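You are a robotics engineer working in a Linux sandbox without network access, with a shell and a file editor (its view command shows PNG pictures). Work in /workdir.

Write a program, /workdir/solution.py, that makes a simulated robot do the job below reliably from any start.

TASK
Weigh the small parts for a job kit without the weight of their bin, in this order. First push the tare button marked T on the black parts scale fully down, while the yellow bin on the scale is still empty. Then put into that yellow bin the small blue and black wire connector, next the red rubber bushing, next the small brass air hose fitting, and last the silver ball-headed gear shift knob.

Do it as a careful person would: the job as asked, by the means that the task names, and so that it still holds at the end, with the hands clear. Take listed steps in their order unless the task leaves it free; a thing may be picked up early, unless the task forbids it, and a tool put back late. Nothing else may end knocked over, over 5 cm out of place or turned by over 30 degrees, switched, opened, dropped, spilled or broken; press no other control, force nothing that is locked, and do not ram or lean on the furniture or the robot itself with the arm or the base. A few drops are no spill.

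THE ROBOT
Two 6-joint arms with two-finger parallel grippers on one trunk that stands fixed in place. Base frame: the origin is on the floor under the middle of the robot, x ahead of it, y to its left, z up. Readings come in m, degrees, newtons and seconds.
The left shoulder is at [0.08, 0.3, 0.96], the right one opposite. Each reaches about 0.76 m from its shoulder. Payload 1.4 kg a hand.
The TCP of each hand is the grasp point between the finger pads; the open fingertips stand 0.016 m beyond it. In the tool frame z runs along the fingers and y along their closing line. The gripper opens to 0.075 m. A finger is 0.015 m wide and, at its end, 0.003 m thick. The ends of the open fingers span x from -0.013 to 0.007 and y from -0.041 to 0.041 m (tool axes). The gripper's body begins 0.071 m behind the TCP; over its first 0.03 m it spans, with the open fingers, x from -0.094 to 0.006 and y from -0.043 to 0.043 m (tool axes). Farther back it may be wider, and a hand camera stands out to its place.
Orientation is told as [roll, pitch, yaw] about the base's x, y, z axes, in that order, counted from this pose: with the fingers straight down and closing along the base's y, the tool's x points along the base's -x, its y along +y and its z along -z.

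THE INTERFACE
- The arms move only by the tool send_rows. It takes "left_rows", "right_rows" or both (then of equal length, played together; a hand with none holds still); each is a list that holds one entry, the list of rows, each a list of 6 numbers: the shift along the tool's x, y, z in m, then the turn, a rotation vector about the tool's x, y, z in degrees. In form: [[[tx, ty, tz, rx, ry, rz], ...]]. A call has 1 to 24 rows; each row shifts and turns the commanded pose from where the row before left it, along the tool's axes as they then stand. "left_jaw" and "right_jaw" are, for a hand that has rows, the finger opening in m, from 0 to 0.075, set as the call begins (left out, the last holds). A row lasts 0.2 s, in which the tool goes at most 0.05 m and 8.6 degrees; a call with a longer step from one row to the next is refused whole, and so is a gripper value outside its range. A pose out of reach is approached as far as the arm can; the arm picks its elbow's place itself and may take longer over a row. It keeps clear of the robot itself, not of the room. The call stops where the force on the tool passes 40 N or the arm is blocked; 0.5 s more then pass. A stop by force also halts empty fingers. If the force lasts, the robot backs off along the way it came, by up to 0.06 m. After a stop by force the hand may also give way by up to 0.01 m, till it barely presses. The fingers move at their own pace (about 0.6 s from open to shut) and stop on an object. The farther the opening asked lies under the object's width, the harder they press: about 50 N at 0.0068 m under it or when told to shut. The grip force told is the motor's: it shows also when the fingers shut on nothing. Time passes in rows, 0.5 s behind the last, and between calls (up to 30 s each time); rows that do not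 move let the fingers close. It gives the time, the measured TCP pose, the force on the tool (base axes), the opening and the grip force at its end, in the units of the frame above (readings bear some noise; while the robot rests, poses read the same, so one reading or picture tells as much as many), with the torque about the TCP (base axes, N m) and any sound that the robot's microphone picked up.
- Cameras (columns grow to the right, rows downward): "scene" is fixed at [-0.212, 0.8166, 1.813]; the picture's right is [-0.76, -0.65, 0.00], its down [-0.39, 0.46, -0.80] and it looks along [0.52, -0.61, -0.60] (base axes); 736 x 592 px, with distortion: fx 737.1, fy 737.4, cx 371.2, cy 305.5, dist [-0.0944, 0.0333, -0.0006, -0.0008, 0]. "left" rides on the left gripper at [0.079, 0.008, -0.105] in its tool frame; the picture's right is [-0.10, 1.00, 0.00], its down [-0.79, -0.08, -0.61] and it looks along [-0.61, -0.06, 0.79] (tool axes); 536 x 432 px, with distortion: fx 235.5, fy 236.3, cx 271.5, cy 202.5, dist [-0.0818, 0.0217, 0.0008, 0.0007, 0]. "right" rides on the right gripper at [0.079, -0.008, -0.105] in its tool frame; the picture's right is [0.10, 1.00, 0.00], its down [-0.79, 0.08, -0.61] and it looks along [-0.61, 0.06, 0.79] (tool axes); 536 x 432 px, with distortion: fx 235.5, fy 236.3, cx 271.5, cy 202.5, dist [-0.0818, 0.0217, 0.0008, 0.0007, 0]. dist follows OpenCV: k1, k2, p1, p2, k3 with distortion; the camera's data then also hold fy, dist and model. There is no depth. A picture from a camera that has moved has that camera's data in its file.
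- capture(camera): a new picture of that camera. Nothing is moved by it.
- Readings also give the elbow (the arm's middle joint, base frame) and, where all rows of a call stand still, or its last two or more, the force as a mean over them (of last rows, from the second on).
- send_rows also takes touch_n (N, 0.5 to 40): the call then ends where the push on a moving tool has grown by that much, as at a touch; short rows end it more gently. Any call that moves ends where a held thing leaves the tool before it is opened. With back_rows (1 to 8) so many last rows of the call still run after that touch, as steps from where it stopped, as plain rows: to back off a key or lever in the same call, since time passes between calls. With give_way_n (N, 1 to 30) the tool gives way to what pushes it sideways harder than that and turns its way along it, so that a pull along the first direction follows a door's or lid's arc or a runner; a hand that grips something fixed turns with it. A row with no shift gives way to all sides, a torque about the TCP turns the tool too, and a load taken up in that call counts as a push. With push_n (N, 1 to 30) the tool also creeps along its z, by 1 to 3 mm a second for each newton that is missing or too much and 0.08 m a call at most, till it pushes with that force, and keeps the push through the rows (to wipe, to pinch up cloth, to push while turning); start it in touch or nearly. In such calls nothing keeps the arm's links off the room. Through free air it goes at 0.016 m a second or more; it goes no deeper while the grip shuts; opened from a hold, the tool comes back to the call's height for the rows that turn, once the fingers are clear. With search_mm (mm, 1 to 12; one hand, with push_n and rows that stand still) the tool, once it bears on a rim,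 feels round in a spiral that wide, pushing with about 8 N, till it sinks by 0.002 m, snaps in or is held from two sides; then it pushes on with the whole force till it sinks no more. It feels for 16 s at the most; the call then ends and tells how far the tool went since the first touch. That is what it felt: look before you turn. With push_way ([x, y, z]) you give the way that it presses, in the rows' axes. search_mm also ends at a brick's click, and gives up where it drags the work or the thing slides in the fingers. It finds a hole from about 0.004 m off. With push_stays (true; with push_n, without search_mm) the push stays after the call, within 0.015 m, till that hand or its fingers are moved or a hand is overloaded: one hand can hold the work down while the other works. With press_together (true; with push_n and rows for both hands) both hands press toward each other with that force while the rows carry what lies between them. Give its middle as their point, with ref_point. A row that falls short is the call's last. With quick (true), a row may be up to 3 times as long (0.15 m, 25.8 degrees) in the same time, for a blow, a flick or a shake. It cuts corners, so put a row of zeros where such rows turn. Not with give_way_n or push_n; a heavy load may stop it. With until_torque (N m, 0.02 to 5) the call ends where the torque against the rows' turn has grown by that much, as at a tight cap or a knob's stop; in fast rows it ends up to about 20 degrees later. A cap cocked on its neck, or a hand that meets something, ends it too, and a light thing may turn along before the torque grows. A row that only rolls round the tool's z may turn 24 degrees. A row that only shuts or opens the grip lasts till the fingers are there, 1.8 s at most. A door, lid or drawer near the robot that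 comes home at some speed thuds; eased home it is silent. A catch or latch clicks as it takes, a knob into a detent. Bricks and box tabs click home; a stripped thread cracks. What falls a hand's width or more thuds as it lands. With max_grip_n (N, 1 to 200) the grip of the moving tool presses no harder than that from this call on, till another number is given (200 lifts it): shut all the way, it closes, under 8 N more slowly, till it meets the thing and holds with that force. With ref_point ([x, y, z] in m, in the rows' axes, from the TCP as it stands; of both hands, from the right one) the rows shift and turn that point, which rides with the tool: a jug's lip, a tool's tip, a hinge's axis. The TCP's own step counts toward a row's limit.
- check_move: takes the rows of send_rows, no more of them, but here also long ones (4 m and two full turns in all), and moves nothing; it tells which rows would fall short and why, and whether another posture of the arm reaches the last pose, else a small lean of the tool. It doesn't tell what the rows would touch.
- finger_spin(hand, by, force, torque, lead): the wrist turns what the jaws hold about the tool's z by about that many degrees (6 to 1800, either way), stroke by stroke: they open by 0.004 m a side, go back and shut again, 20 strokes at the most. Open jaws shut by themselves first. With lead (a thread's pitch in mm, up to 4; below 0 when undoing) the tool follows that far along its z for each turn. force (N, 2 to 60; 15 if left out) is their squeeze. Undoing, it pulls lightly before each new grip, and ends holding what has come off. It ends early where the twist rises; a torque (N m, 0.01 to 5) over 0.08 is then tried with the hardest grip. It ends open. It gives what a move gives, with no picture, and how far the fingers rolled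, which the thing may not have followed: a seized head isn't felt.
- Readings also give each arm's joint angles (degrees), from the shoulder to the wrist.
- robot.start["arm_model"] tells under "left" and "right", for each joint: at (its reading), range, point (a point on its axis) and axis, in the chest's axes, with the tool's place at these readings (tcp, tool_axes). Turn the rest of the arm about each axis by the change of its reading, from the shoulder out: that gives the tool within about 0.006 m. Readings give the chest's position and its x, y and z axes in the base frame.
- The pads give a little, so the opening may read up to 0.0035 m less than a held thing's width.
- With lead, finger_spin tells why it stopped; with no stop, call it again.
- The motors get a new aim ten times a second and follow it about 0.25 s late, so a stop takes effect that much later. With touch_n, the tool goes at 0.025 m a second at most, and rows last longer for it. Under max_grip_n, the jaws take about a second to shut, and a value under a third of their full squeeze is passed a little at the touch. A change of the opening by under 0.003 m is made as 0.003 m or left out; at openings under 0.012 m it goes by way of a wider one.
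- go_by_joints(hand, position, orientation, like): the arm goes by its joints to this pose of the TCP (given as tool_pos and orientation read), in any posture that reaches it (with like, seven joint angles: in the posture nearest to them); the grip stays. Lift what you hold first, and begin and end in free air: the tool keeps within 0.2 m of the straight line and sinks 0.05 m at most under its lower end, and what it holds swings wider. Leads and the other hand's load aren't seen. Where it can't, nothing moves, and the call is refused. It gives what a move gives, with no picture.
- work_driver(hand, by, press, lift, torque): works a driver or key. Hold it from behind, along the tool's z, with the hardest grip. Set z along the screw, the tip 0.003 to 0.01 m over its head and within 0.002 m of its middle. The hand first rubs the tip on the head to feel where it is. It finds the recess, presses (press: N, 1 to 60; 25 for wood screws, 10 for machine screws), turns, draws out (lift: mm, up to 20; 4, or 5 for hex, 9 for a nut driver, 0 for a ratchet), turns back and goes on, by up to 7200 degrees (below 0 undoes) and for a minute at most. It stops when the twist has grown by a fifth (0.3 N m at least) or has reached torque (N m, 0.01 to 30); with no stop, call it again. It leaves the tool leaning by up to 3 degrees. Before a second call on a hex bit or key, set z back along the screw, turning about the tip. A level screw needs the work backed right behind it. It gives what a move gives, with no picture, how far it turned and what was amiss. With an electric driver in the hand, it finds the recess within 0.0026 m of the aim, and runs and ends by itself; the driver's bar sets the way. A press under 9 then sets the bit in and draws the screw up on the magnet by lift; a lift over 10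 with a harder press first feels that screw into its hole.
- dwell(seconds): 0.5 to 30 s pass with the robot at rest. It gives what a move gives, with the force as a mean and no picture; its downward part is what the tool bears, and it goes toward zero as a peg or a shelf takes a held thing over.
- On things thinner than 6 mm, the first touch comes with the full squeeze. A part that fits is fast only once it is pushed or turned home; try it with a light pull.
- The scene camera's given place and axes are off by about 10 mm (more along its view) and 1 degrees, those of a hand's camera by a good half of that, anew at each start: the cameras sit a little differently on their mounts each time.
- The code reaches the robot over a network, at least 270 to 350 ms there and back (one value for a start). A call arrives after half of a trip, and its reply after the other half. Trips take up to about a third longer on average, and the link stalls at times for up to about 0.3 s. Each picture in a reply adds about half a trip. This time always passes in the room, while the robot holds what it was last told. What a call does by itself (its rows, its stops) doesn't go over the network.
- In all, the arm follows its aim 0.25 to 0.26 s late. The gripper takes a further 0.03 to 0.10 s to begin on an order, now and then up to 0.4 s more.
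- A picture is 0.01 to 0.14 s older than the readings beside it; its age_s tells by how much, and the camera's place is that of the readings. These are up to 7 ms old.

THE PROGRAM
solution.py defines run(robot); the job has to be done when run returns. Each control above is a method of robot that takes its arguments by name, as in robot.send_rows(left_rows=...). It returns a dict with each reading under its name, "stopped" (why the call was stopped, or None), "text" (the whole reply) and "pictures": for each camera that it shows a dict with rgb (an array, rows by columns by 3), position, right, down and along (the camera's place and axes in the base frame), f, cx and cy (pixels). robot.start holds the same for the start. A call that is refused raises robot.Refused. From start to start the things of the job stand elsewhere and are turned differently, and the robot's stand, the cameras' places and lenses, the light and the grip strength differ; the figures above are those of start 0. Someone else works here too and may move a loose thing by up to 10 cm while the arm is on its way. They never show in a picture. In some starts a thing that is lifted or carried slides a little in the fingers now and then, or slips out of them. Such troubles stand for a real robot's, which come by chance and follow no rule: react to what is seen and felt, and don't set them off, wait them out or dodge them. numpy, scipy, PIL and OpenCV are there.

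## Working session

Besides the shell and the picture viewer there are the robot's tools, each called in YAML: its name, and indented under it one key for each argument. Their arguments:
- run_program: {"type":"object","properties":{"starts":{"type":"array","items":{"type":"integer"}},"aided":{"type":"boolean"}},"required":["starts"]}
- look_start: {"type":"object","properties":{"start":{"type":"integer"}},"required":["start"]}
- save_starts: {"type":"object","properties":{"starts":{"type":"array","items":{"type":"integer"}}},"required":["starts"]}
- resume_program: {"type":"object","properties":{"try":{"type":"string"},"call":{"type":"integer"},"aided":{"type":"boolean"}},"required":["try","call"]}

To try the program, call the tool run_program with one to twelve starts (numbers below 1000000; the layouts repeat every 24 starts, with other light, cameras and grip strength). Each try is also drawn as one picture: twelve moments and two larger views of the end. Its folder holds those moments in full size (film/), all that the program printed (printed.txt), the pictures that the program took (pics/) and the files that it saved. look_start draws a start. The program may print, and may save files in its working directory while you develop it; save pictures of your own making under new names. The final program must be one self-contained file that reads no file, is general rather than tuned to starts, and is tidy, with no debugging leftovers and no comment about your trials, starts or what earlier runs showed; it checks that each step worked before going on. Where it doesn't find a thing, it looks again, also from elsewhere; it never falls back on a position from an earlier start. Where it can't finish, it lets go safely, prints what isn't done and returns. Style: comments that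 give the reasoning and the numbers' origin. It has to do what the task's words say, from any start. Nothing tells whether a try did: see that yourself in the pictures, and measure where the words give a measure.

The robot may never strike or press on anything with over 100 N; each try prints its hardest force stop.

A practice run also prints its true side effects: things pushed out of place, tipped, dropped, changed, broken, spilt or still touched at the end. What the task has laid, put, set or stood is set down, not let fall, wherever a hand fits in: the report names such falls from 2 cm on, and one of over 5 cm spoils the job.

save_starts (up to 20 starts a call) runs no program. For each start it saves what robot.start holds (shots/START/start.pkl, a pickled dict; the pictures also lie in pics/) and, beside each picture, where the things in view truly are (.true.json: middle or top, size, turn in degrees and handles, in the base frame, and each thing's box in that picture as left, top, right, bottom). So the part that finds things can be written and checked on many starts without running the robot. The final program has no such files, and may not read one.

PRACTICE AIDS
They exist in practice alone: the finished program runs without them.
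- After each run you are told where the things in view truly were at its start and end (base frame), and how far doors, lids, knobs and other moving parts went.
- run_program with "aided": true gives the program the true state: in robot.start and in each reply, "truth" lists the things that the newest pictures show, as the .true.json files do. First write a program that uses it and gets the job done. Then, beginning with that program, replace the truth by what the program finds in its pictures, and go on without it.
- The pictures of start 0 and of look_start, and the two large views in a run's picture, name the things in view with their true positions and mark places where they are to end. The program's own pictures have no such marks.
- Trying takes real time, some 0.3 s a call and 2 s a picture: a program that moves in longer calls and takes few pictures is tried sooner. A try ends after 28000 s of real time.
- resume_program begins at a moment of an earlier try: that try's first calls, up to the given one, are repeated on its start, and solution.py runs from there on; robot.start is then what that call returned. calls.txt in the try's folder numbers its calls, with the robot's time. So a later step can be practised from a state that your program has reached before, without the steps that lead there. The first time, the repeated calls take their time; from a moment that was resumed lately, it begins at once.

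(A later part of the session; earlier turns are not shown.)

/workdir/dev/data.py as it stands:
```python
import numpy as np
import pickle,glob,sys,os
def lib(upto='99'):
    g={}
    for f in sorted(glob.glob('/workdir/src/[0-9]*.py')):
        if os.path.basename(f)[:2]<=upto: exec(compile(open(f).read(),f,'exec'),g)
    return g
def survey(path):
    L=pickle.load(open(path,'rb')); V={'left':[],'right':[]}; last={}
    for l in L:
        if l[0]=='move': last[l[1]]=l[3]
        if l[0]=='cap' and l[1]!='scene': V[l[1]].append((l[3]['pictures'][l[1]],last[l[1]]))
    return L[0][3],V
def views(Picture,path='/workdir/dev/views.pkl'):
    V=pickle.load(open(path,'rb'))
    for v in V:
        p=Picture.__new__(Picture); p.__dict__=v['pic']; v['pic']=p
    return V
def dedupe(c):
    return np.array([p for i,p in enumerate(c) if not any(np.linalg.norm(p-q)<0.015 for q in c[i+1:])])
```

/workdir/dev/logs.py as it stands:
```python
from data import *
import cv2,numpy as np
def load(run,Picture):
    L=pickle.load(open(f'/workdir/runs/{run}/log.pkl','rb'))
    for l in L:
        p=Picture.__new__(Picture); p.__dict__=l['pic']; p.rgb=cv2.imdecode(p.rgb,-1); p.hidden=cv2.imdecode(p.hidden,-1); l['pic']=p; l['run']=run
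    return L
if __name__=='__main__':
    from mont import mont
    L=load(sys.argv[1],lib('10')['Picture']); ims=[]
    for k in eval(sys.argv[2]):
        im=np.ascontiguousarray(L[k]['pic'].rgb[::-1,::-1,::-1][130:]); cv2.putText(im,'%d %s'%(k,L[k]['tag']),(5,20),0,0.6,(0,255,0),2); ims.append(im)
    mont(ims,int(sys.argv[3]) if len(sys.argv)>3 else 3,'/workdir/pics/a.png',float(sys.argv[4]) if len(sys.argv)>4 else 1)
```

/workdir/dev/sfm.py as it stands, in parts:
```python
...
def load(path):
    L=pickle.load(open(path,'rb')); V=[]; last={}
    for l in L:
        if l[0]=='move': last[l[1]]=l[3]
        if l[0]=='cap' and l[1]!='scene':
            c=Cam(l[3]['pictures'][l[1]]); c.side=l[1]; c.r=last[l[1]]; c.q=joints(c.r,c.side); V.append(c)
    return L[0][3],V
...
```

```bash
cd /workdir; for d in runs/037_*; do echo "$d: $(wc -c < $d/printed.txt) $(ls $d/pics/*.png | wc -l)"; done; ls runs/037_start20/pics | head -80; cat dev/disp.py
```

```text
runs/037_start20: 0 33
runs/037_start21: 0 33
runs/037_start22: 0 33
runs/037_start23: 0 33
runs/037_start637279: 0 33
runs/037_start647827: 0 37
runs/037_start697756: 0 33
runs/037_start715133: 0 37
runs/037_start783083: 0 33
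runs/037_start882817: 0 34
runs/037_start96052: 0 40
runs/037_start980747: 0 33
000_left.json
000_left.png
000_right.json
000_right.png
000_scene.json
000_scene.png
003_left.json
003_left.png
007_right.json
007_right.png
010_left.json
010_left.png
012_left.json
012_left.png
014_right.json
014_right.png
017_right.json
017_right.png
020_right.json
020_right.png
022_right.json
022_right.png
025_right.json
025_right.png
031_right.json
031_right.png
035_right.json
035_right.png
039_right.json
039_right.png
041_right.json
041_right.png
049_right.json
049_right.png
061_right.json
061_right.png
063_right.json
063_right.png
067_right.json
067_right.png
069_right.json
069_right.png
078_right.json
078_right.png
090_right.json
090_right.png
094_left.json
094_left.png
098_left.json
098_left.png
100_left.json
100_left.png
107_left.json
107_left.png
118_left.json
118_left.png
122_left.json
122_left.png
126_left.json
126_left.png
128_left.json
128_left.png
136_left.json
136_left.png
147_left.json
147_left.png
import sys,glob,os
from data import *; globals().update(lib('70'))
from logs import load
tiles=[]
for pat in sys.argv[1:]:
  for d in sorted(glob.glob('../runs/'+pat)):
    if not os.path.exists(d+'/log.pkl'): continue
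    L=load(os.path.basename(d),Picture)
    for e in L[::-1]:
        p=read_scale(e['pic'],e['bin'])
        if p is not None and p.legible: break
    t=cv2.resize(np.clip(p.text,0,255).astype(np.uint8),None,fx=1.3,fy=1.3); t=cv2.copyMakeBorder(t,14,2,2,2,cv2.BORDER_CONSTANT,value=0)
    cv2.putText(t,os.path.basename(d),(2,11),0,.4,255); tiles.append(t)
while len(tiles)%7: tiles.append(tiles[0]*0)
cv2.imwrite('/workdir/pics/a.png',np.vstack([np.hstack(tiles[i:i+7]) for i in range(0,len(tiles),7)]))
```

View /workdir/runs/037_start20/film.png

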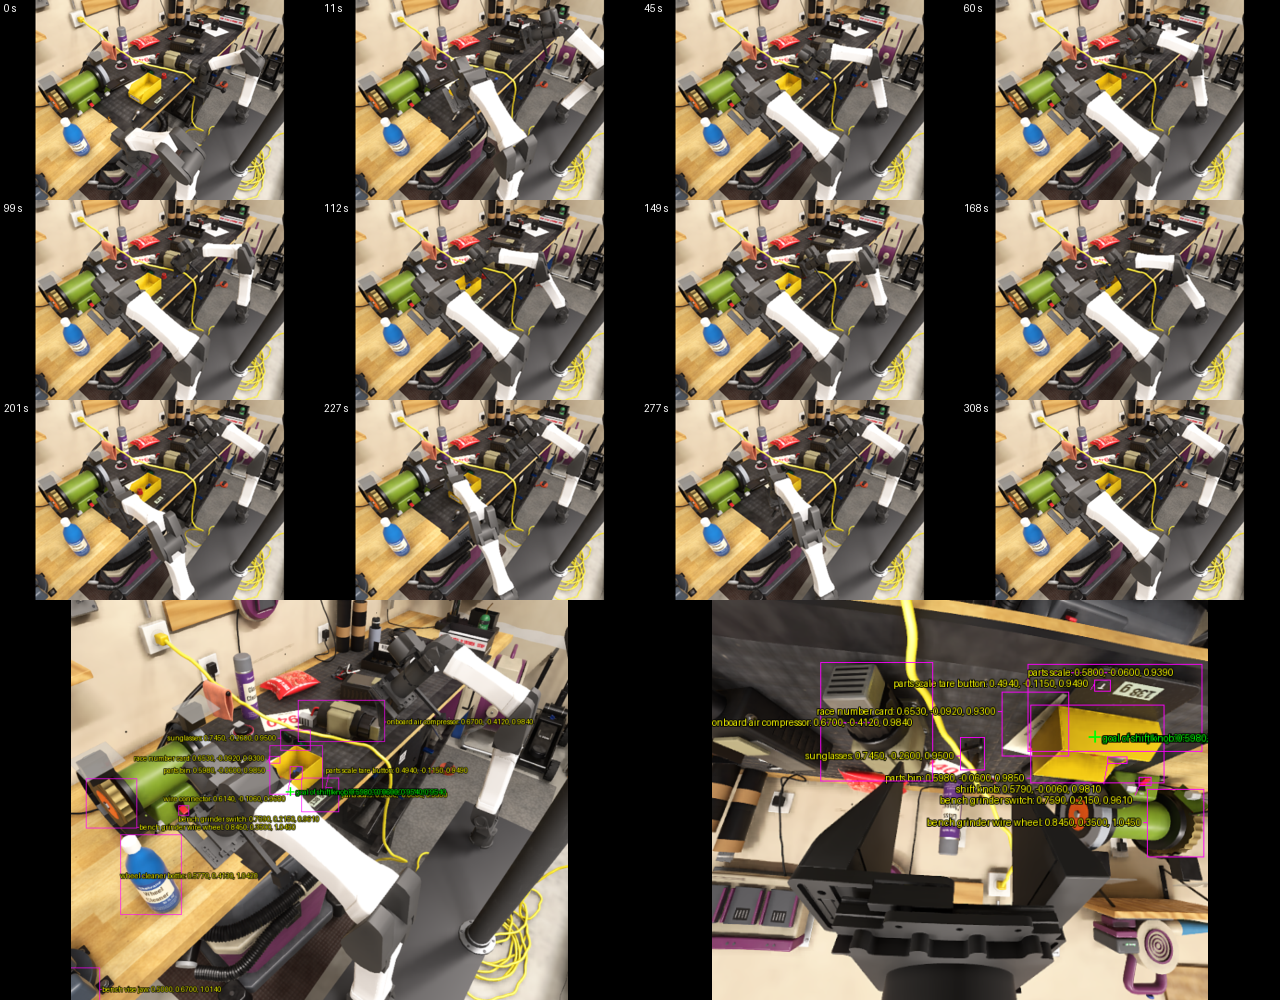

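```bash
cd /workdir; cat runs/037_start20/pics/147_left.json; echo; sed -n 1,50p runs/037_start20/calls.txt | cut -c1-150
```

```text
{"position": [0.5347, 0.0761, 1.2296], "right": [0.119, -0.547, 0.8287], "down": [-0.9907, -0.01, 0.1358], "along": [-0.066, -0.8371, -0.543], "f": 235.5, "cx": 271.5, "cy": 202.5, "fy": 236.3, "dist": [-0.0818, 0.0217, 0.0008, 0.0007, 0], "model": "radial", "age_s": 0.035}
1 1.4 s send_rows
2 4.0 s send_rows
3 4.3 s capture
4 6.0 s send_rows
5 8.6 s send_rows
6 8.9 s capture
7 11.1 s send_rows
8 11.4 s capture
9 13.5 s send_rows
10 13.8 s capture
11 16.0 s send_rows
12 16.3 s capture
13 18.3 s send_rows
14 18.6 s capture
15 39.7 s send_rows
16 40.0 s capture
17 44.5 s send_rows
18 44.8 s capture
19 46.4 s send_rows
20 46.7 s capture
21 48.1 s send_rows
22 49.3 s send_rows
23 51.5 s send_rows
24 53.3 s send_rows
25 53.6 s capture
26 55.8 s send_rows
27 59.9 s send_rows
28 60.1 s capture
29 84.9 s send_rows
30 85.9 s send_rows
31 86.2 s capture
32 88.1 s send_rows
33 88.4 s capture
34 90.0 s send_rows
35 91.0 s send_rows
36 93.0 s send_rows
37 99.2 s send_rows
38 103.4 s send_rows
39 103.7 s capture
40 105.3 s send_rows
41 106.7 s send_rows
42 108.3 s send_rows
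43 109.7 s send_rows
44 110.7 s send_rows
45 112.3 s send_rows
46 115.6 s send_rows
47 121.2 s send_rows
48 121.5 s capture
49 127.2 s send_rows
50 127.5 s capture
```

```bash
cd /workdir; cat > dev/disp2.py <<'E'
"""display after taring (9th hand picture) and in the last picture, from a pure run: disp2.py RUNNO"""
import sys,glob,json,os,re,cv2,numpy as np
sys.path.insert(0,'/workdir'); import solution as S
rows=[]
for d in sorted(glob.glob('/workdir/runs/%s_*'%sys.argv[1])):
    P=[p for p in sorted(glob.glob(d+'/pics/*.png')) if not os.path.basename(p).startswith('000')]
    out=[]
    for p in (P[9],P[-1]):
        im=cv2.imread(p); j=json.load(open(p[:-3]+'json'))
        # view turned so that the base's x points up
        a=np.degrees(np.arctan2(j['right'][0],-j['down'][0]))
        M=cv2.getRotationMatrix2D((268,216),a,.6); M[:,2]+=[160-268,150-216]
        out.append(cv2.warpAffine(im,M,(320,300),flags=cv2.INTER_AREA))
    t=np.hstack(out); cv2.putText(t,os.path.basename(d),(2,14),0,.5,(0,255,0)); rows.append(t)
while len(rows)%3: rows.append(rows[0]*0)
cv2.imwrite('/workdir/pics/a.png',np.vstack([np.hstack(rows[i:i+3]) for i in range(0,len(rows),3)]))
E
python3 dev/disp2.py 037
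```

```text
(no output)
```

View /workdir/pics/a.png

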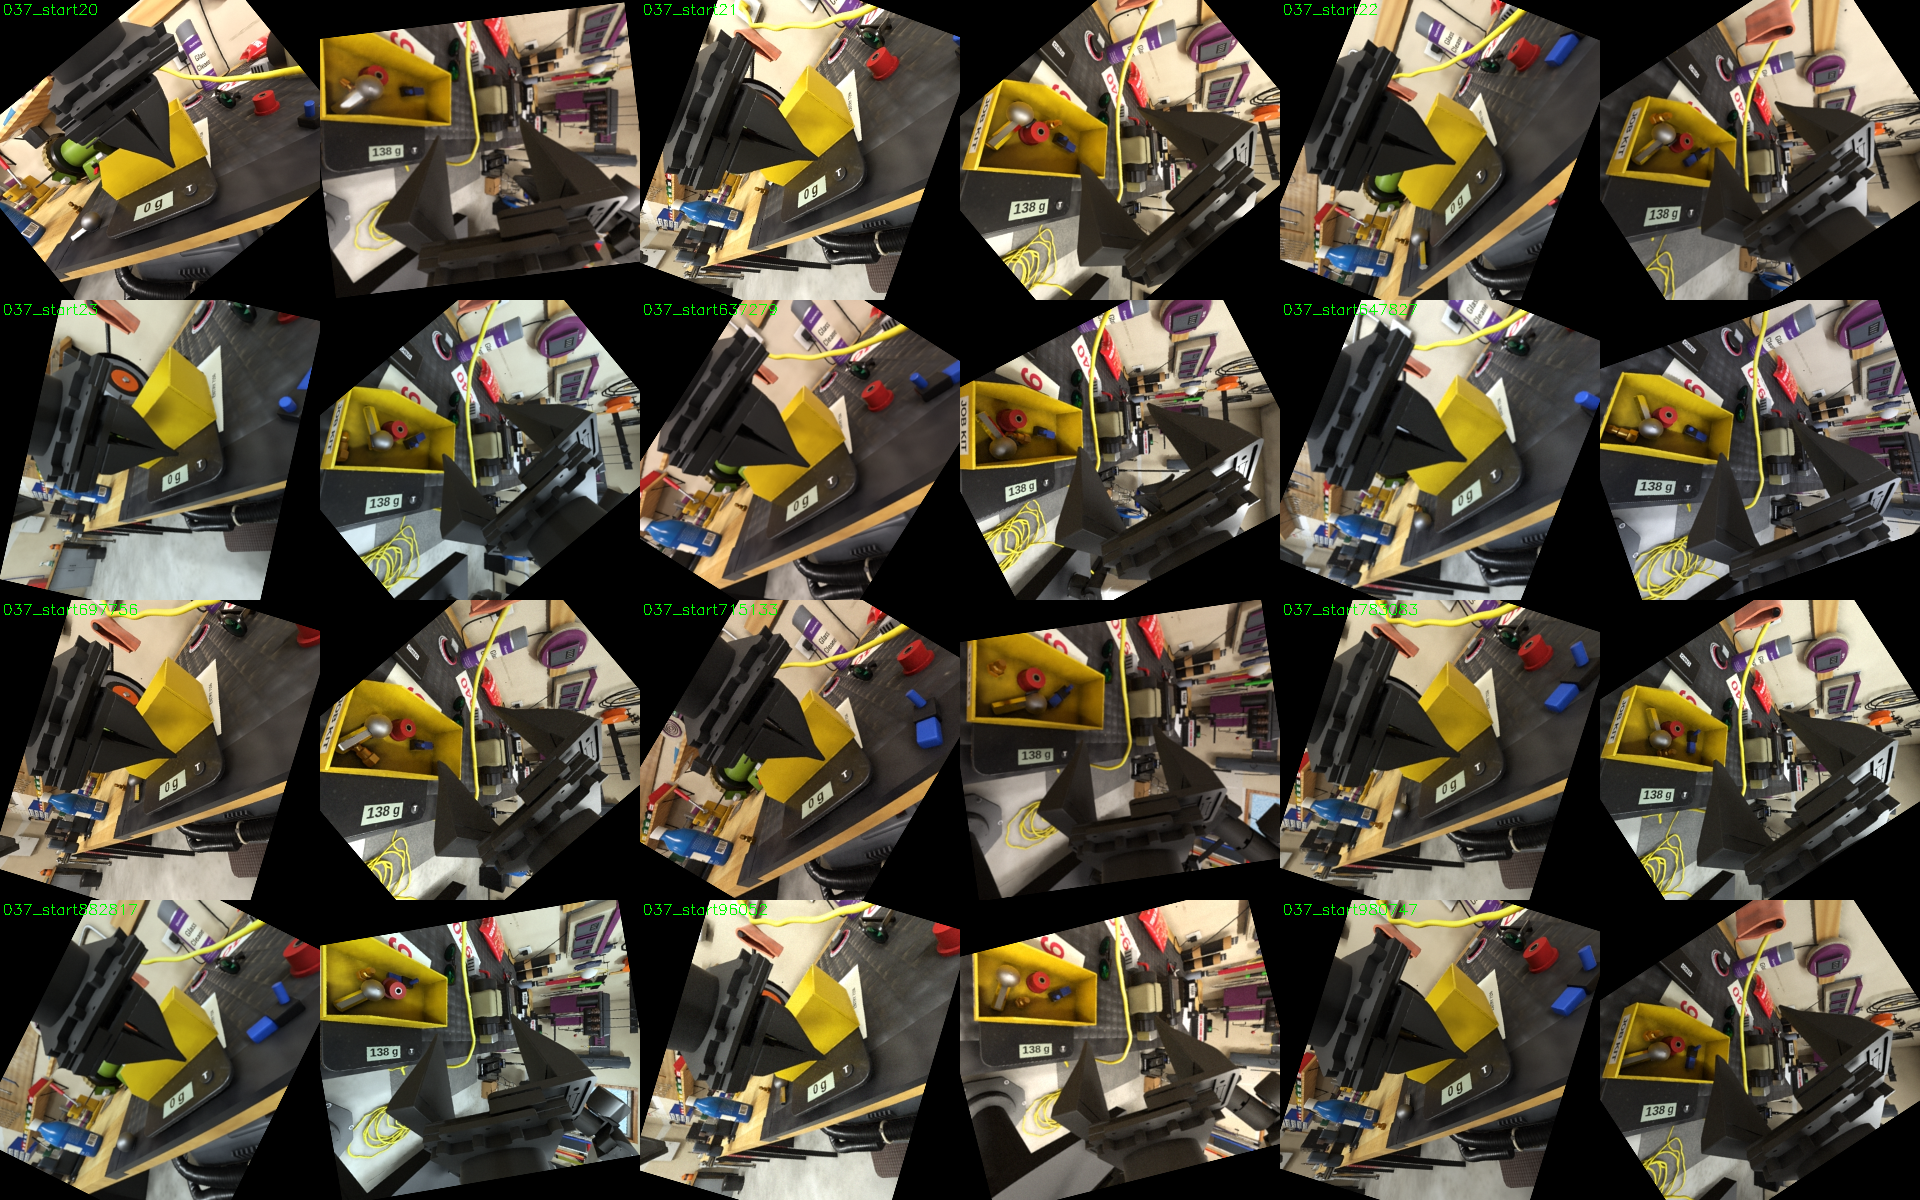

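```bash
cd /workdir; cat > dev/strip.py <<'E'
import sys,glob,json,os,cv2,numpy as np
d,first=sys.argv[1],int(sys.argv[2]); last=int(sys.argv[3]) if len(sys.argv)>3 else 99
P=[p for p in sorted(glob.glob('/workdir/runs/'+d+'/pics/*.png')) if not os.path.basename(p).startswith('000')][first:last]
T=[]
for p in P:
    im=cv2.imread(p); j=json.load(open(p[:-3]+'json'))
    t=cv2.resize(im[::-1,::-1],None,fx=.58,fy=.58,interpolation=cv2.INTER_AREA)
    cv2.putText(t,os.path.basename(p)[:-4],(2,14),0,.5,(0,255,0)); T.append(t)
while len(T)%6: T.append(T[0]*0)
cv2.imwrite(sys.argv[4] if len(sys.argv)>4 else '/workdir/pics/a.png',np.vstack([np.hstack(T[i:i+6]) for i in range(0,len(T),6)]))
E
python3 dev/strip.py 037_start96052 10 99 pics/a.png; python3 dev/strip.py 037_start647827 10 99 pics/b.png; python3 dev/strip.py 037_start715133 10 99 pics/c.png; python3 dev/strip.py 037_start882817 10 99 pics/d.png; grep -v "send_rows$\|capture$" runs/037_*/calls.txt | head
```

```text
(no output)
```

View /workdir/pics/a.png

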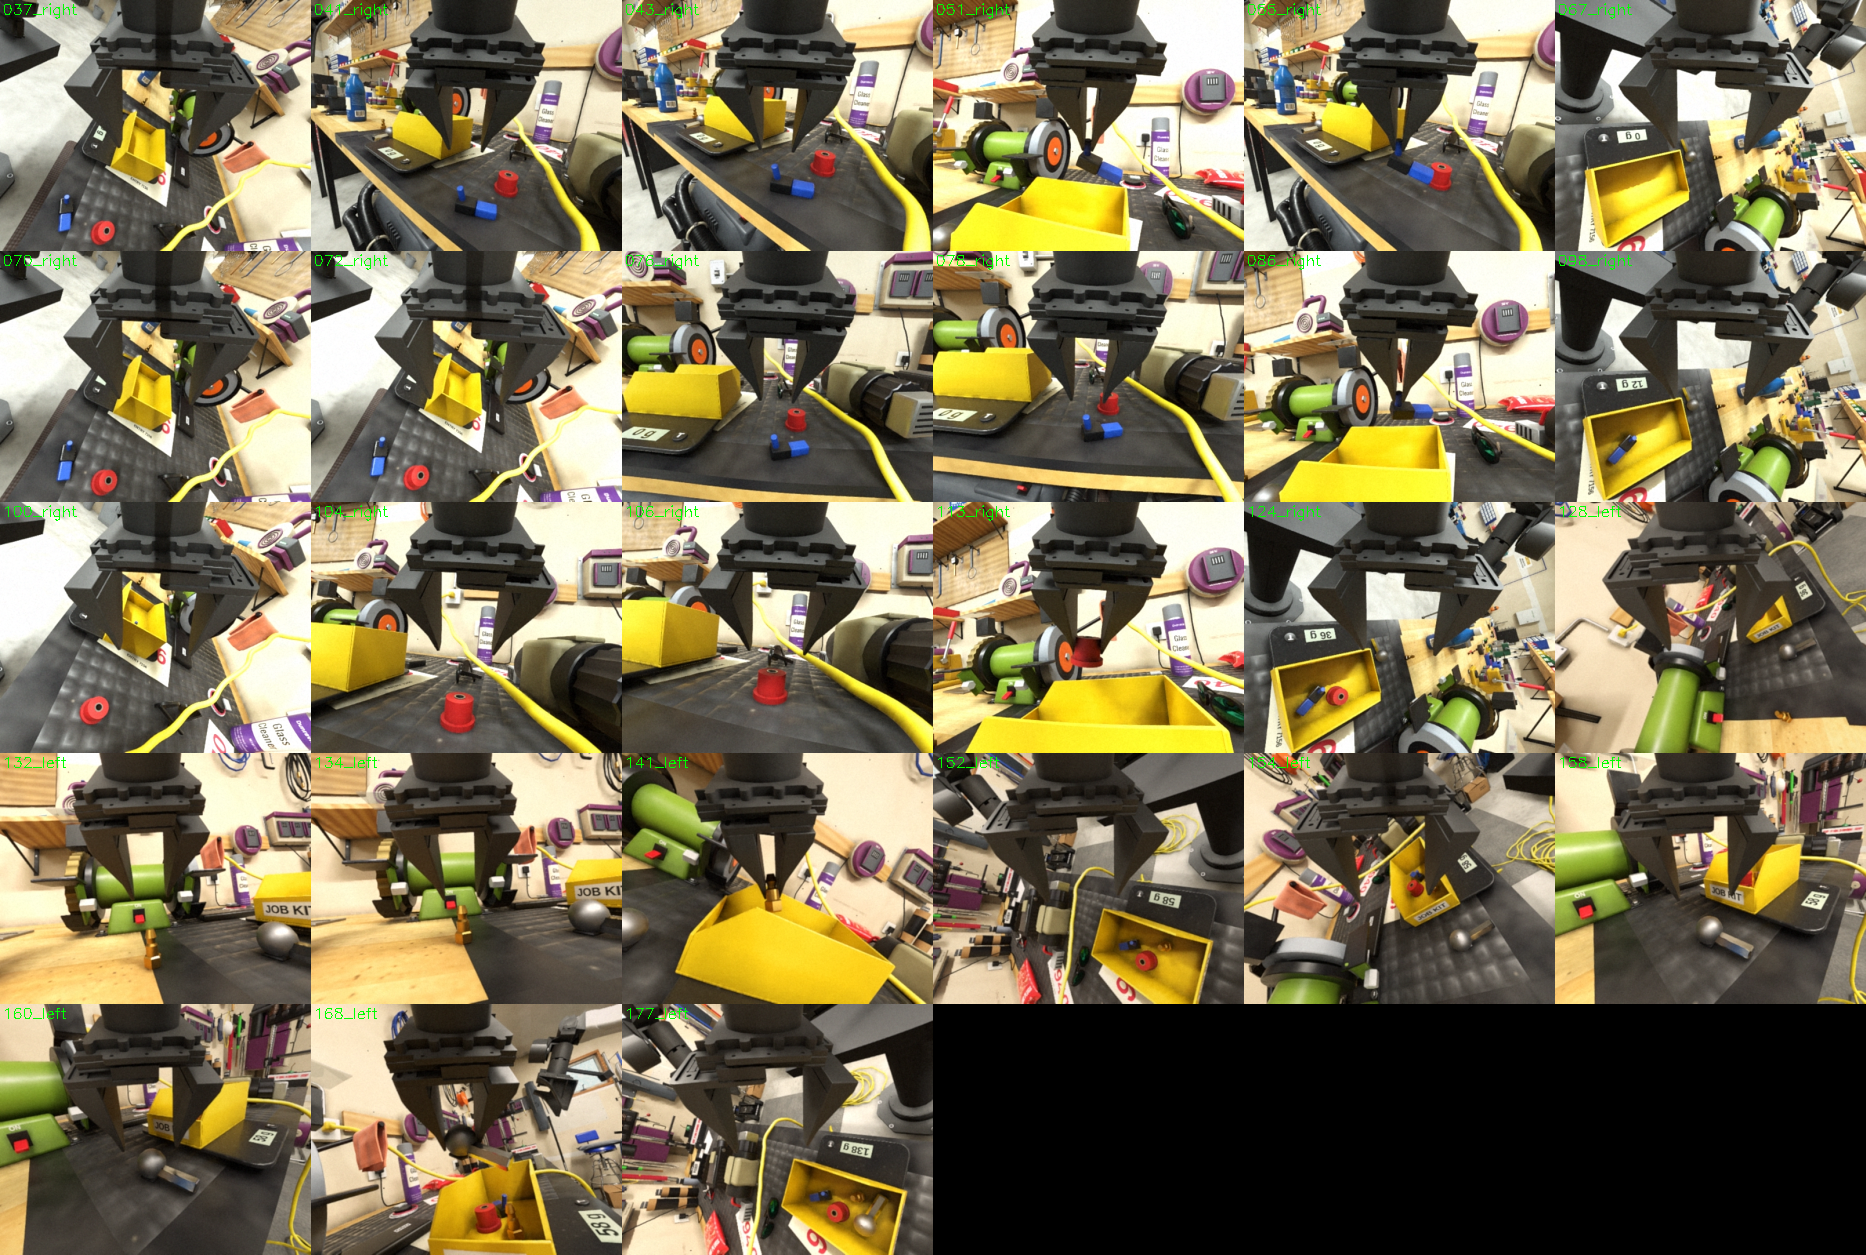

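View /workdir/pics/b.png

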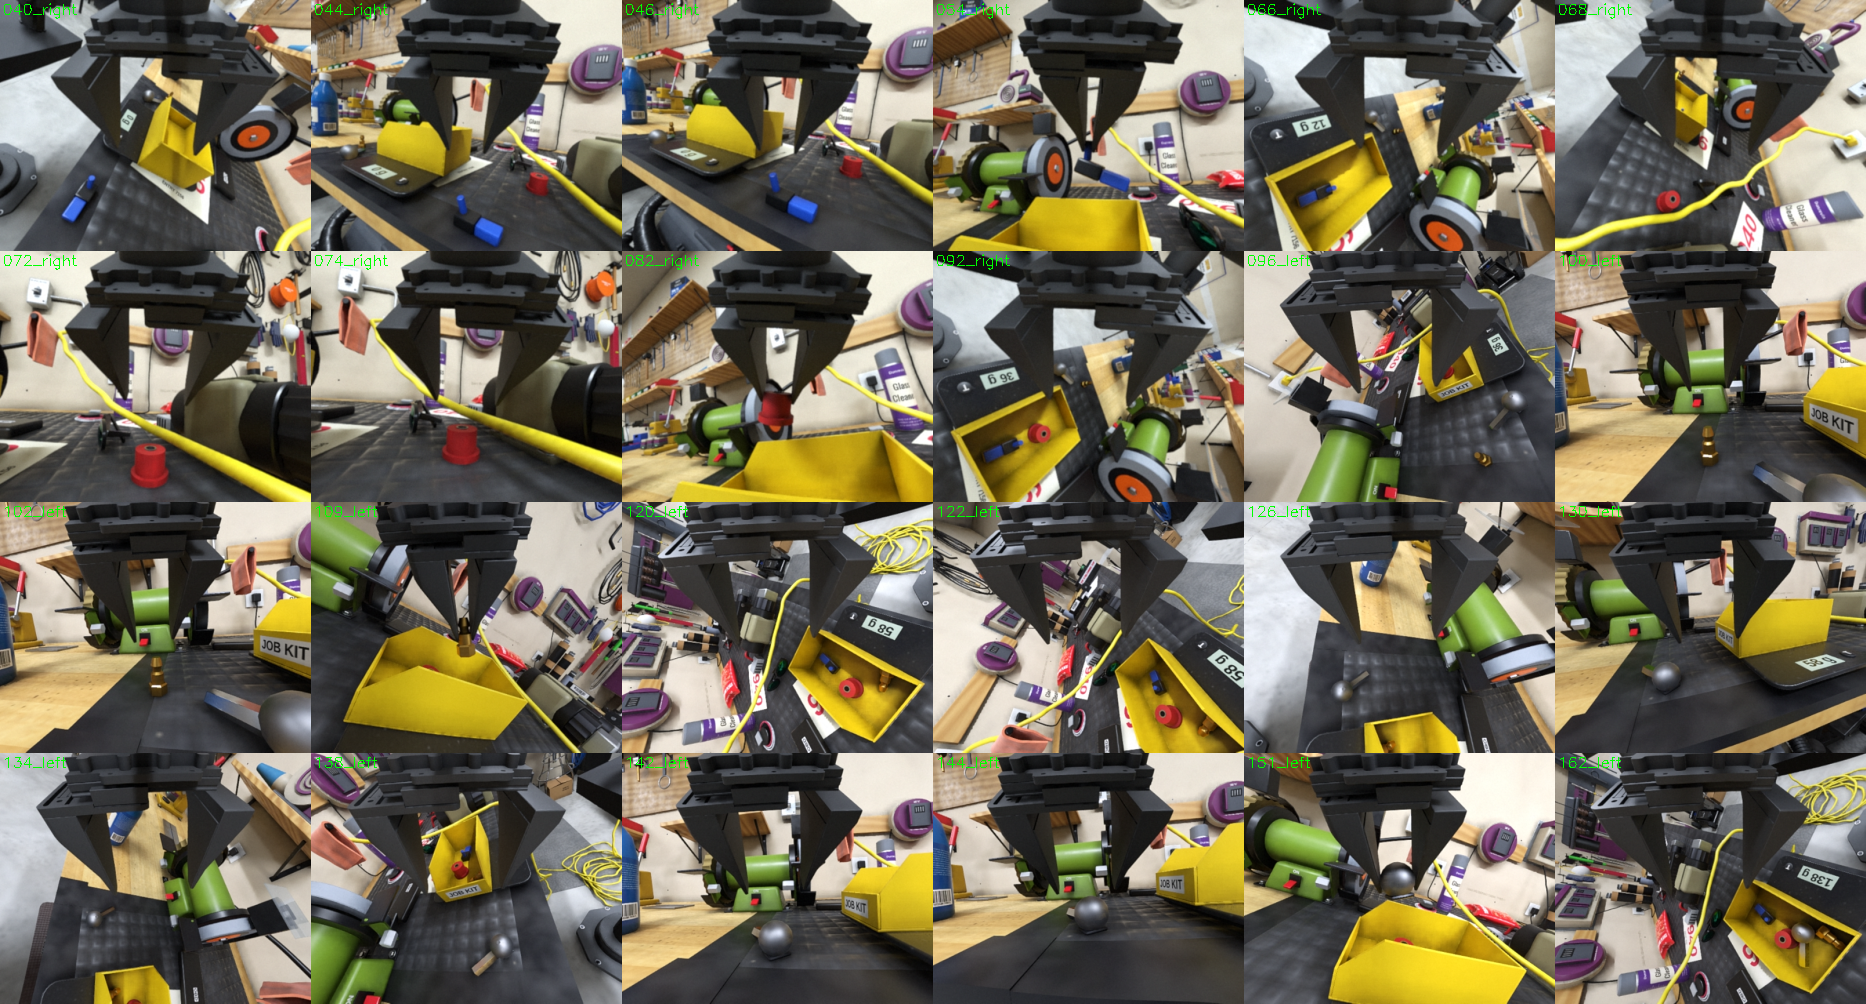

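View /workdir/pics/c.png

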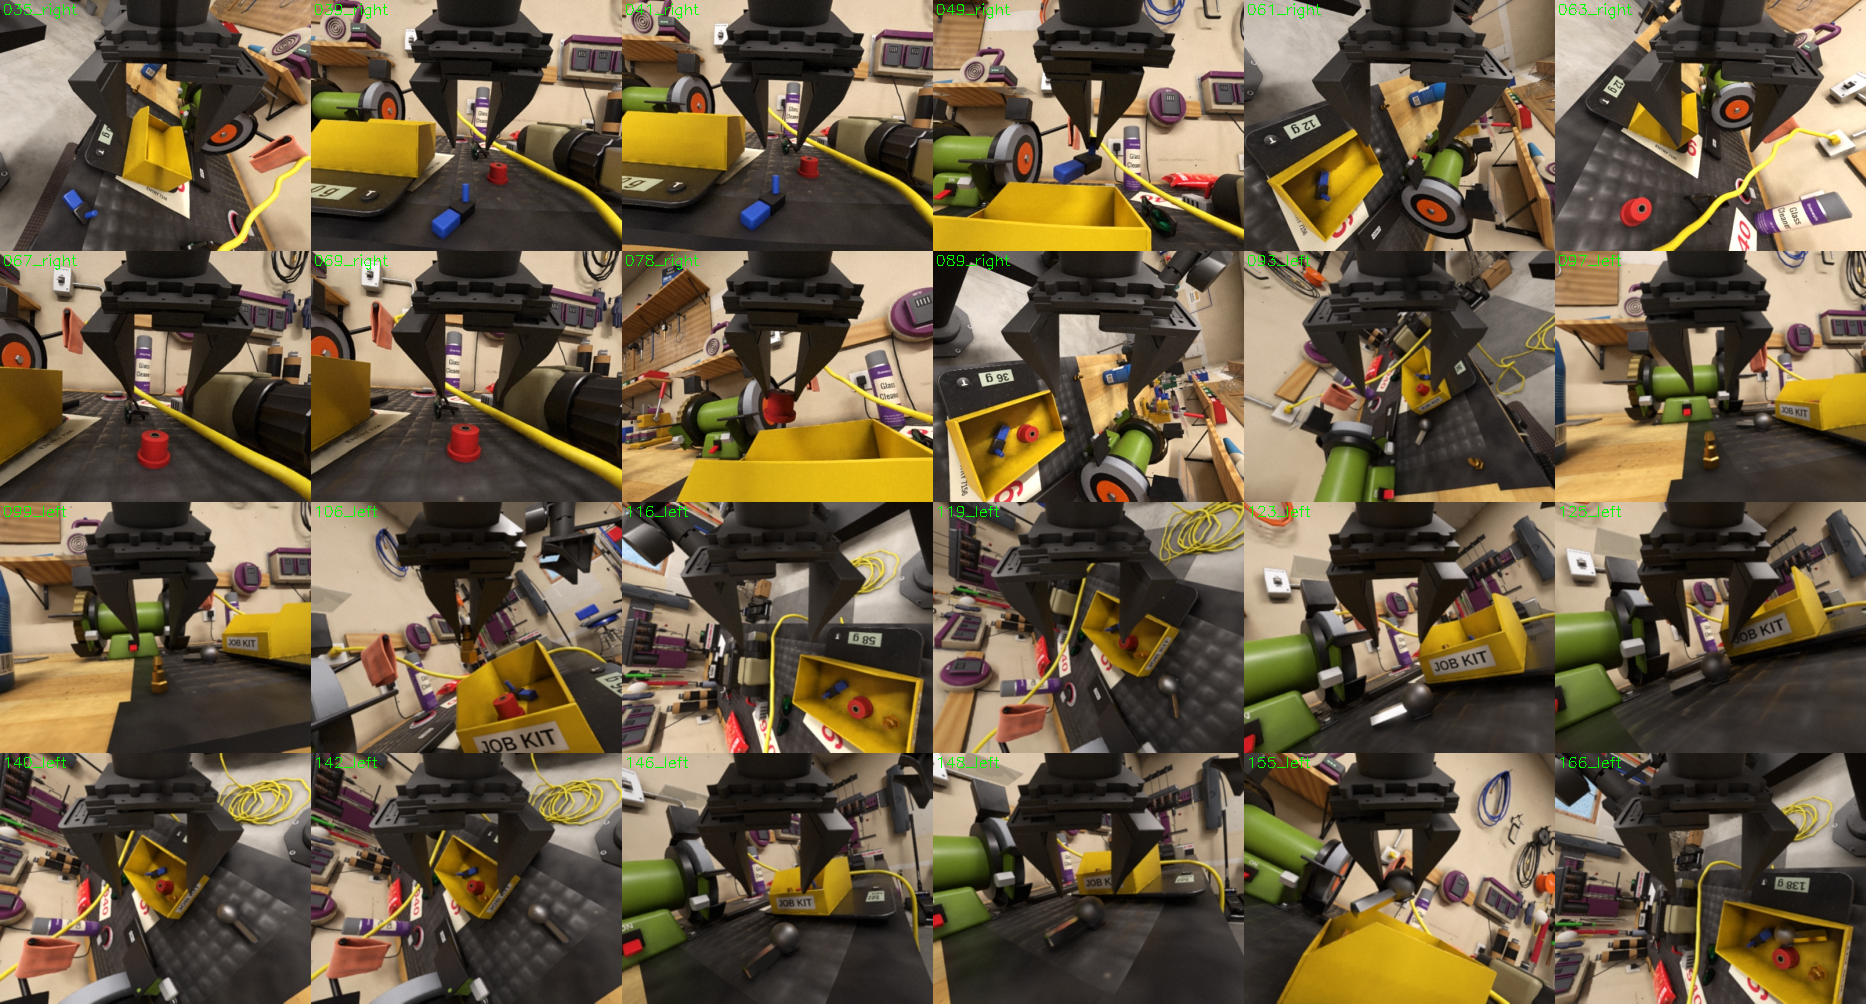

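View /workdir/pics/d.png

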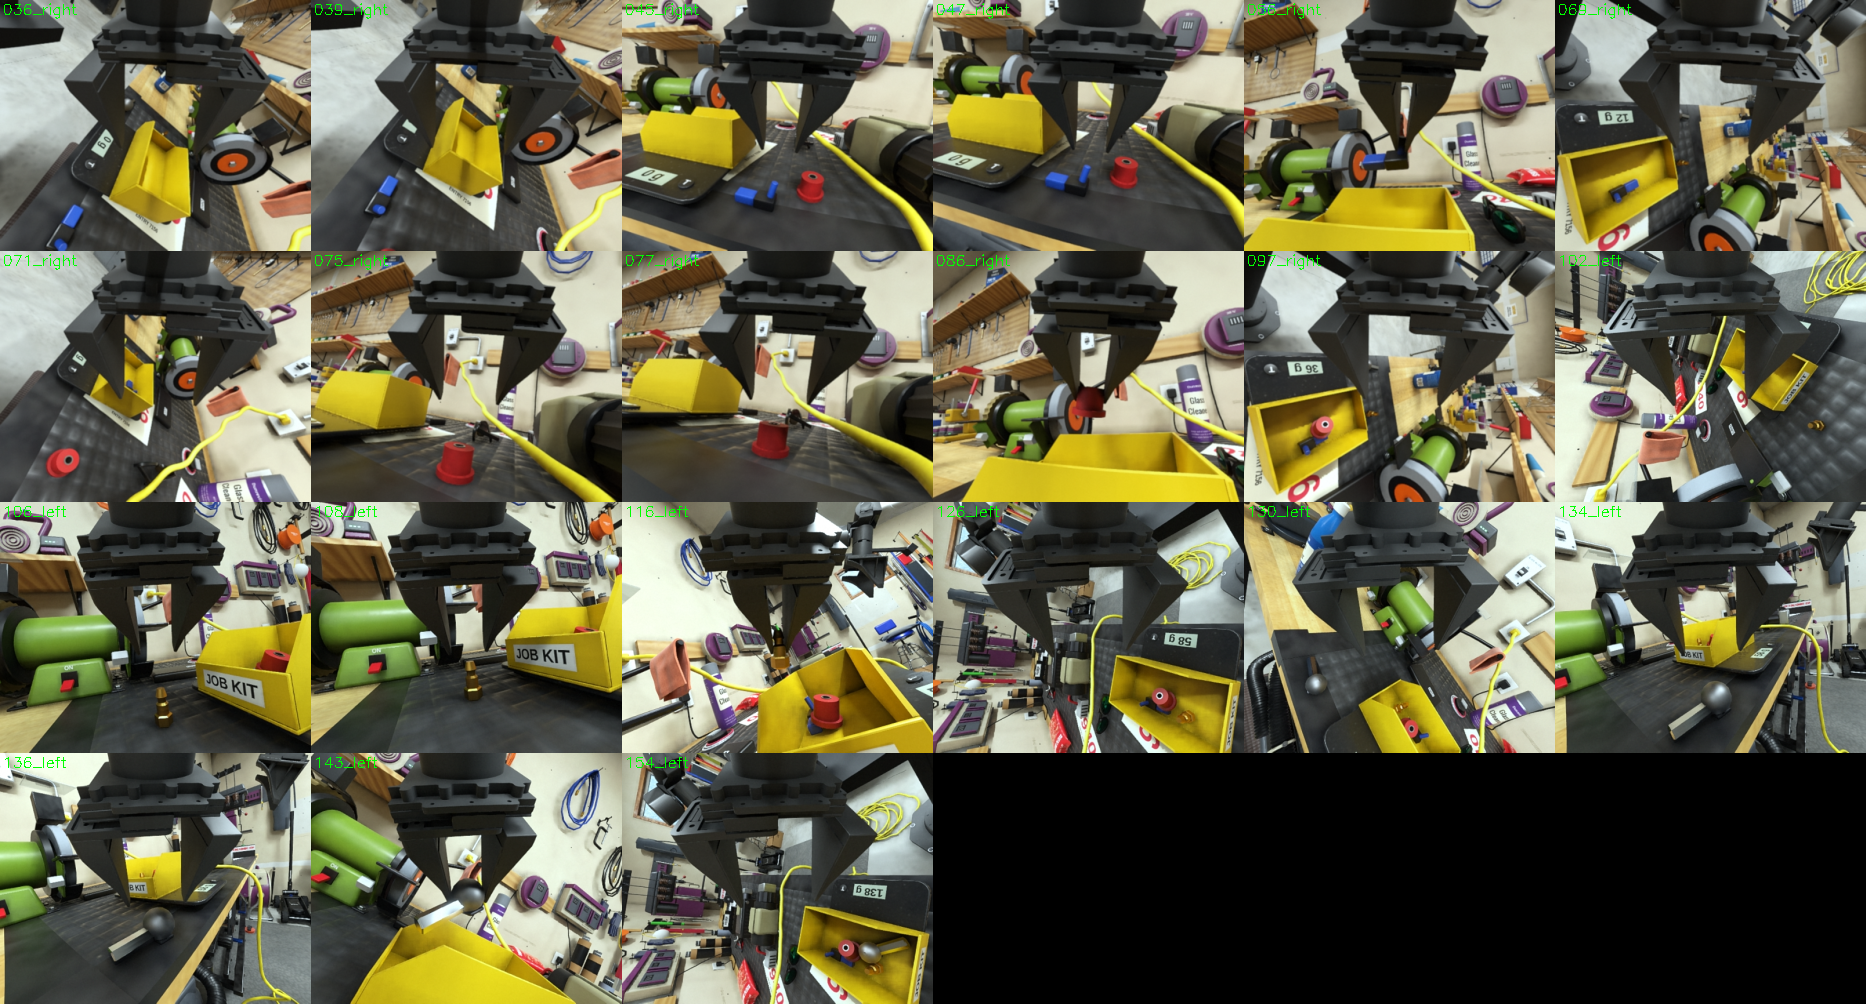

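```bash
cd /workdir; cat src/30_bin.py; sed -n 36,52p runs/037_start96052/calls.txt
```

```text
# ------------------------------------------------- the bin, used as a landmark

# The bin's frame lies in the middle of its underside, with +y toward the front,
# which is half as high as the other walls; the side walls slope down to it.
BIN_HALF_WIDTH, BIN_HALF_LENGTH, BIN_HEIGHT = 0.0525, 0.09, 0.075
BIN_WALL, BIN_FRONT_HEIGHT, BIN_SLOPE_START = 0.003, 0.0375, 0.054
BIN_CORNERS = np.array([
    [x, y, z] for x in (-BIN_HALF_WIDTH, BIN_HALF_WIDTH) for y, z in [
        (-BIN_HALF_LENGTH, 0), (BIN_HALF_LENGTH, 0), (BIN_HALF_LENGTH, BIN_FRONT_HEIGHT),
        (BIN_SLOPE_START, BIN_HEIGHT), (-BIN_HALF_LENGTH, BIN_HEIGHT)]])
# Heights of the bench and of the scale's plate. Each hand measures its own
# height against the bin, so an error of a centimetre or two here cancels.
BENCH = 0.93
PLATE = BENCH + 0.018
# The scale's plate in the bin's frame, and the floor of the bin.
SCALE_X, SCALE_Y = (-0.128, 0.092), (-0.085, 0.085)
BIN_FLOOR = PLATE + BIN_WALL


def rim_height(y):
    return np.interp(y, [BIN_SLOPE_START, BIN_HALF_LENGTH], [BIN_HEIGHT, BIN_FRONT_HEIGHT])


def behind_bin(bin_frame, eyes, points, short=0.0):
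    """Whether a wall of the bin stands between the eyes and the points; a wall
    within short of a point does not count."""
    eyes, points = into(bin_frame, eyes), into(bin_frame, points)
    points = points + short * unit(eyes - points)
    blocked = False
    half = [BIN_HALF_WIDTH, BIN_HALF_LENGTH]
    for axis, sign in product((0, 1), (-1, 1)):
        share = (sign * half[axis] - eyes[..., axis]) / ((points - eyes)[..., axis] + 1e-9)
        meet = eyes + share[..., None] * (points - eyes)
        blocked = blocked | ((share > 0) & (share < 1) & (abs(meet[..., 1 - axis]) < half[1 - axis])
                             & (meet[..., 2] < rim_height(meet[..., 1])))
    return blocked


def yellowness(rgb):
    """High on the bin; low on the mat, and on wood and paper, which hold blue."""
    red, green, blue = np.moveaxis(rgb.astype(np.float32), -1, 0)
    return np.minimum(red, 1.2 * green) - blue


def yellow_mask(rgb):
    hue, saturation, value = cv2.split(cv2.cvtColor(rgb, cv2.COLOR_RGB2HSV))
    return (hue >= 18) & (hue <= 33) & (saturation > 160) & (value > 70)


def guess_bin(picture):
    """Rough poses of the bin, one for each broad yellow patch that fits its outline."""
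    # The holes are the label on the front; opening by 11 pixels takes the cord out.
    mask = ndimage.binary_fill_holes(yellow_mask(picture.rgb)) & (picture.hidden == 0)
    mask = cv2.morphologyEx(mask.astype(np.uint8), cv2.MORPH_OPEN, np.ones((11, 11), np.uint8))
    _, _, stats, middles = cv2.connectedComponentsWithStats(mask)
    guesses = []
    for middle in middles[1:][stats[1:, cv2.CC_STAT_AREA] > 1000]:
        # A finger may cut the bin in two, so all the yellow nearby counts.
        patch = mask & cv2.circle(np.zeros_like(mask), middle.astype(int).tolist(), 100, 1, -1)

        def overlap(place, patch=patch):
            corners = picture.project(out_of(flat_pose(*place), BIN_CORNERS))
            painted = cv2.fillConvexPoly(np.zeros_like(mask), cv2.convexHull(
                (corners * 16).astype(np.int32)), 1, shift=4) & (picture.hidden == 0)
            return np.count_nonzero(painted & patch) / np.count_nonzero(painted | patch)

        # The height is left free, since the hand's own tilt is not yet known.
        x, y, _ = picture.on_level(middle, PLATE + BIN_HEIGHT / 2)[0]
        value, place = max((climb(overlap, np.array([x, y, PLATE, yaw]), [0.015] * 3 + [0.2])
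                            for yaw in np.radians(np.arange(0, 360, 30))), key=lambda fit: fit[0])
        if value > 0.7 and abs(place[2] - PLATE) < 0.06:
            guesses.append(flat_pose(*place[:2], PLATE, place[3]))
    return guesses


def bin_outline(picture, bin_frame):
    """Points along the bin's outline, their pixels and outward normals."""
    corners = out_of(bin_frame, BIN_CORNERS)
    local = into(picture.frame, corners)
    # The hull is taken as seen toward the bin, which holds even if a corner
    # lies beside the lens.
    toward = unit(local.mean(0))
    sideways = unit(np.cross([0, 1, 0], toward))
    flat = local @ np.c_[sideways, np.cross(toward, sideways)] / np.maximum(
        local @ toward, 1e-3)[:, None]
    order = ConvexHull(flat).vertices
    points, ways = [], []
    for ends in np.c_[order, np.roll(order, -1)]:
        # No edge joins the tops of the two slopes; the bin is open there.
        if np.all(BIN_CORNERS[ends, 1] == BIN_SLOPE_START):
            continue
        first, last = corners[ends]
        count = int(np.linalg.norm(last - first) / 0.004)
        points += list(np.linspace(first, last, count + 1)[1:-1])
        ways += [unit(last - first)] * (count - 1)
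    points = np.array(points)
    pixels = picture.project(points)
    along = picture.project(points + 1e-4 * np.array(ways)) - pixels
    return points, pixels, unit(along[:, ::-1] * [1, -1])


class PoseFilter:
    """Kalman filter for the gap between a hand's read and true pose.

    "True" means relative to the bin as first located, which is all the job needs.
    The gap is modelled by its causes, so that what is learnt in one posture
    carries over to the next; every picture that shows the bin corrects it.
    """

    # Spreads before the first picture, in the order of the state.
    SPREAD = np.r_[
        np.radians([0.15, 0.15, 0.15, 0.25, 0.25, 0.3]),  # play in each joint
        np.radians([0.8, 0.8, 0.8, 1.5, 1.5, 1.5]),  # zero of each joint
        np.radians([1.5, 1.5, 3.0]),  # sag of the lifting joints per metre of lever
        [0.003] * 3, np.radians([2.0] * 3),  # seat of the hand on the wrist
        [0.015, 0.015, 0.006], np.radians([0.3, 0.3, 2.0]),  # pose of the bin
        0.5]  # pixels by which blur widens a bright outline
    PLAY, BIN_SLIDE = slice(0, 6), [21, 22, 26]

    def __init__(self, chain, bin_frame):
        self.chain, self.bin_frame = chain, bin_frame
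        self.state = np.zeros(len(self.SPREAD))
        self.covariance = np.diag(self.SPREAD ** 2)

    def effects(self, read):
        """The twist of the tool that each entry of the state causes, for one
        read pose or a stack of them."""
        rotation, tcp = read[..., :3, :3], read[..., None, :3, 3]
        _, points, axes = self.chain.solve(rotation, tcp[..., 0, :])
        levers = np.linalg.norm((points[..., 4:5, :] - points)[..., :2], axis=-1, keepdims=True)
        tool_axes, base_axes = rotation.swapaxes(-1, -2), np.eye(3) + 0 * rotation

        def about(ways, centre):
            return np.concatenate([np.cross(ways, tcp - centre), ways], -1)

        def along(ways):
            return np.concatenate([ways, 0 * ways], -1)

        joints = about(axes, points)
        return np.concatenate(
            [joints, joints, (joints * levers)[..., 1:4, :],
             along(tool_axes), about(tool_axes, tcp),
             along(base_axes), about(base_axes, self.bin_frame[:3, 3]),
             0 * joints[..., :1, :]], -2).swapaxes(-1, -2)

    def true(self, read):
        return nudged(read, self.effects(read) @ self.state)

    def to_read(self, true):
        """The reading at which the hand truly has this pose."""
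        read = true
        for _ in range(3):
            read = nudged(true, -self.effects(read) @ self.state)
        return read

    def doubt_bin(self):
        """Allow for the bin having been nudged on the scale."""
        self.covariance[self.BIN_SLIDE, self.BIN_SLIDE] += np.array([0.002, 0.002, 0.015]) ** 2

    def correct(self, picture, read, mount):
        """Fit the bin's outline and give the picture its true camera pose.
        Tells how many points of the outline agree."""
        # The play is taken up anew by every move.
        self.state[self.PLAY] = self.covariance[self.PLAY] = self.covariance[:, self.PLAY] = 0
        self.covariance[self.PLAY, self.PLAY] = np.diag(self.SPREAD[self.PLAY] ** 2)
        # Only seven mixtures of the state show: the twist and the widening.
        shown = np.r_[self.effects(read), np.eye(len(self.state))[-1:]]
        expected, doubt = shown @ self.state, shown @ self.covariance @ shown.T
        fit = self.fit_outline(picture, lambda twist: nudged(read, twist) @ mount,
                               expected, doubt)
        agreeing = 0
        if fit is not None:
            found, left_doubt, agreeing = fit
            gain = self.covariance @ shown.T @ np.linalg.inv(doubt)
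            self.state += gain @ (found - expected)
            self.covariance += gain @ (left_doubt - doubt) @ gain.T
        picture.frame = self.true(read) @ mount
        # From right over the bin, too little of its outline may show to tell.
        in_view = picture.shows(bin_outline(picture, self.bin_frame)[1], 4)
        picture.lacks_bin = fit is None and in_view.sum() > 40
        return agreeing

    def fit_outline(self, picture, camera_at, expected, doubt):
        yellow = yellowness(picture.rgb)
        mask = cv2.GaussianBlur(yellow_mask(picture.rgb).astype(np.float32), (0, 0), 1.0)
        found, weight = expected.copy(), np.linalg.inv(doubt)
        # The clean mask guides the wide search; the plain colour has the finer edge.
        for image, least, reach in ([(mask, 0.3, reach) for reach in (40, 25, 15, 8, 5)]
                                    + [(yellow, 15, 3), (yellow, 15, 2)]):
            picture.frame = camera_at(found[:6])
            points, pixels, normals = bin_outline(picture, self.bin_frame)
            # The label on the front has edges of its own, just inside the bin's.
            on_front = into(self.bin_frame, points)[:, 1] > BIN_SLOPE_START
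            offset, fall = find_edges(image, pixels, normals, reach, on_front)
            seen = pixels + offset[:, None] * normals
            in_view = picture.shows(pixels, 4)
            sure = (in_view & (fall > least) & picture.shows(seen + 2 * normals)
                    & (sample(mask, seen - 3 * normals) > 0.5))
            if sure.sum() < 15:
                return None
            points, normals, seen = points[sure], normals[sure], seen[sure]

            def misses(trial, points=points, normals=normals, seen=seen):
                pixels = picture.pixels(into(camera_at(trial[:6]), points))
                return ((pixels - seen) * normals).sum(1) + trial[6]

            for _ in range(3):
                miss, slope = slopes(misses, found)
                # Neighbours along an edge err alike, so each counts as good to
                # half the reach only; far outliers count hardly at all.
                trust = 1 / (1 + (3 * miss / reach) ** 2) / (reach / 2) ** 2
                information = weight + slope.T @ (trust[:, None] * slope)
                found -= np.linalg.solve(
                    information, slope.T @ (trust * miss) + weight @ (found - expected))
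        agreeing = (np.abs(misses(found)) < 1).sum()
        if agreeing < max(15, 0.55 * in_view.sum()):
            return None
        return found, np.linalg.inv(information), agreeing


def locate_bin(shots):
    """The bin's frame that agrees best with all (hand, picture, read) shots, or None."""
    best, most = None, 0
    for guess in [guess for _, picture, _ in shots for guess in guess_bin(picture)]:
        # Each round moves the bin to where the hands' filters would have it.
        for _ in range(6):
            slide, agreeing = np.zeros(6), 0
            for hand, picture, read in shots:
                trial = PoseFilter(hand.chain, guess)
                agreeing += trial.correct(picture, read, hand.mount)
                slide[[0, 1, 5]] += trial.state[trial.BIN_SLIDE] / len(shots)
            guess = nudged(guess, -slide)
        if agreeing > most:
            best, most = guess, agreeing
    return best
36 95.9 s send_rows
37 96.9 s send_rows
38 98.9 s send_rows
39 104.8 s send_rows
40 109.0 s send_rows
41 109.3 s capture
42 111.0 s send_rows
43 114.8 s send_rows
44 115.1 s capture
45 116.3 s send_rows
46 117.5 s send_rows
47 118.8 s send_rows
48 119.8 s send_rows
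49 121.0 s send_rows
50 122.6 s send_rows
51 123.7 s send_rows
52 125.3 s send_rows
```

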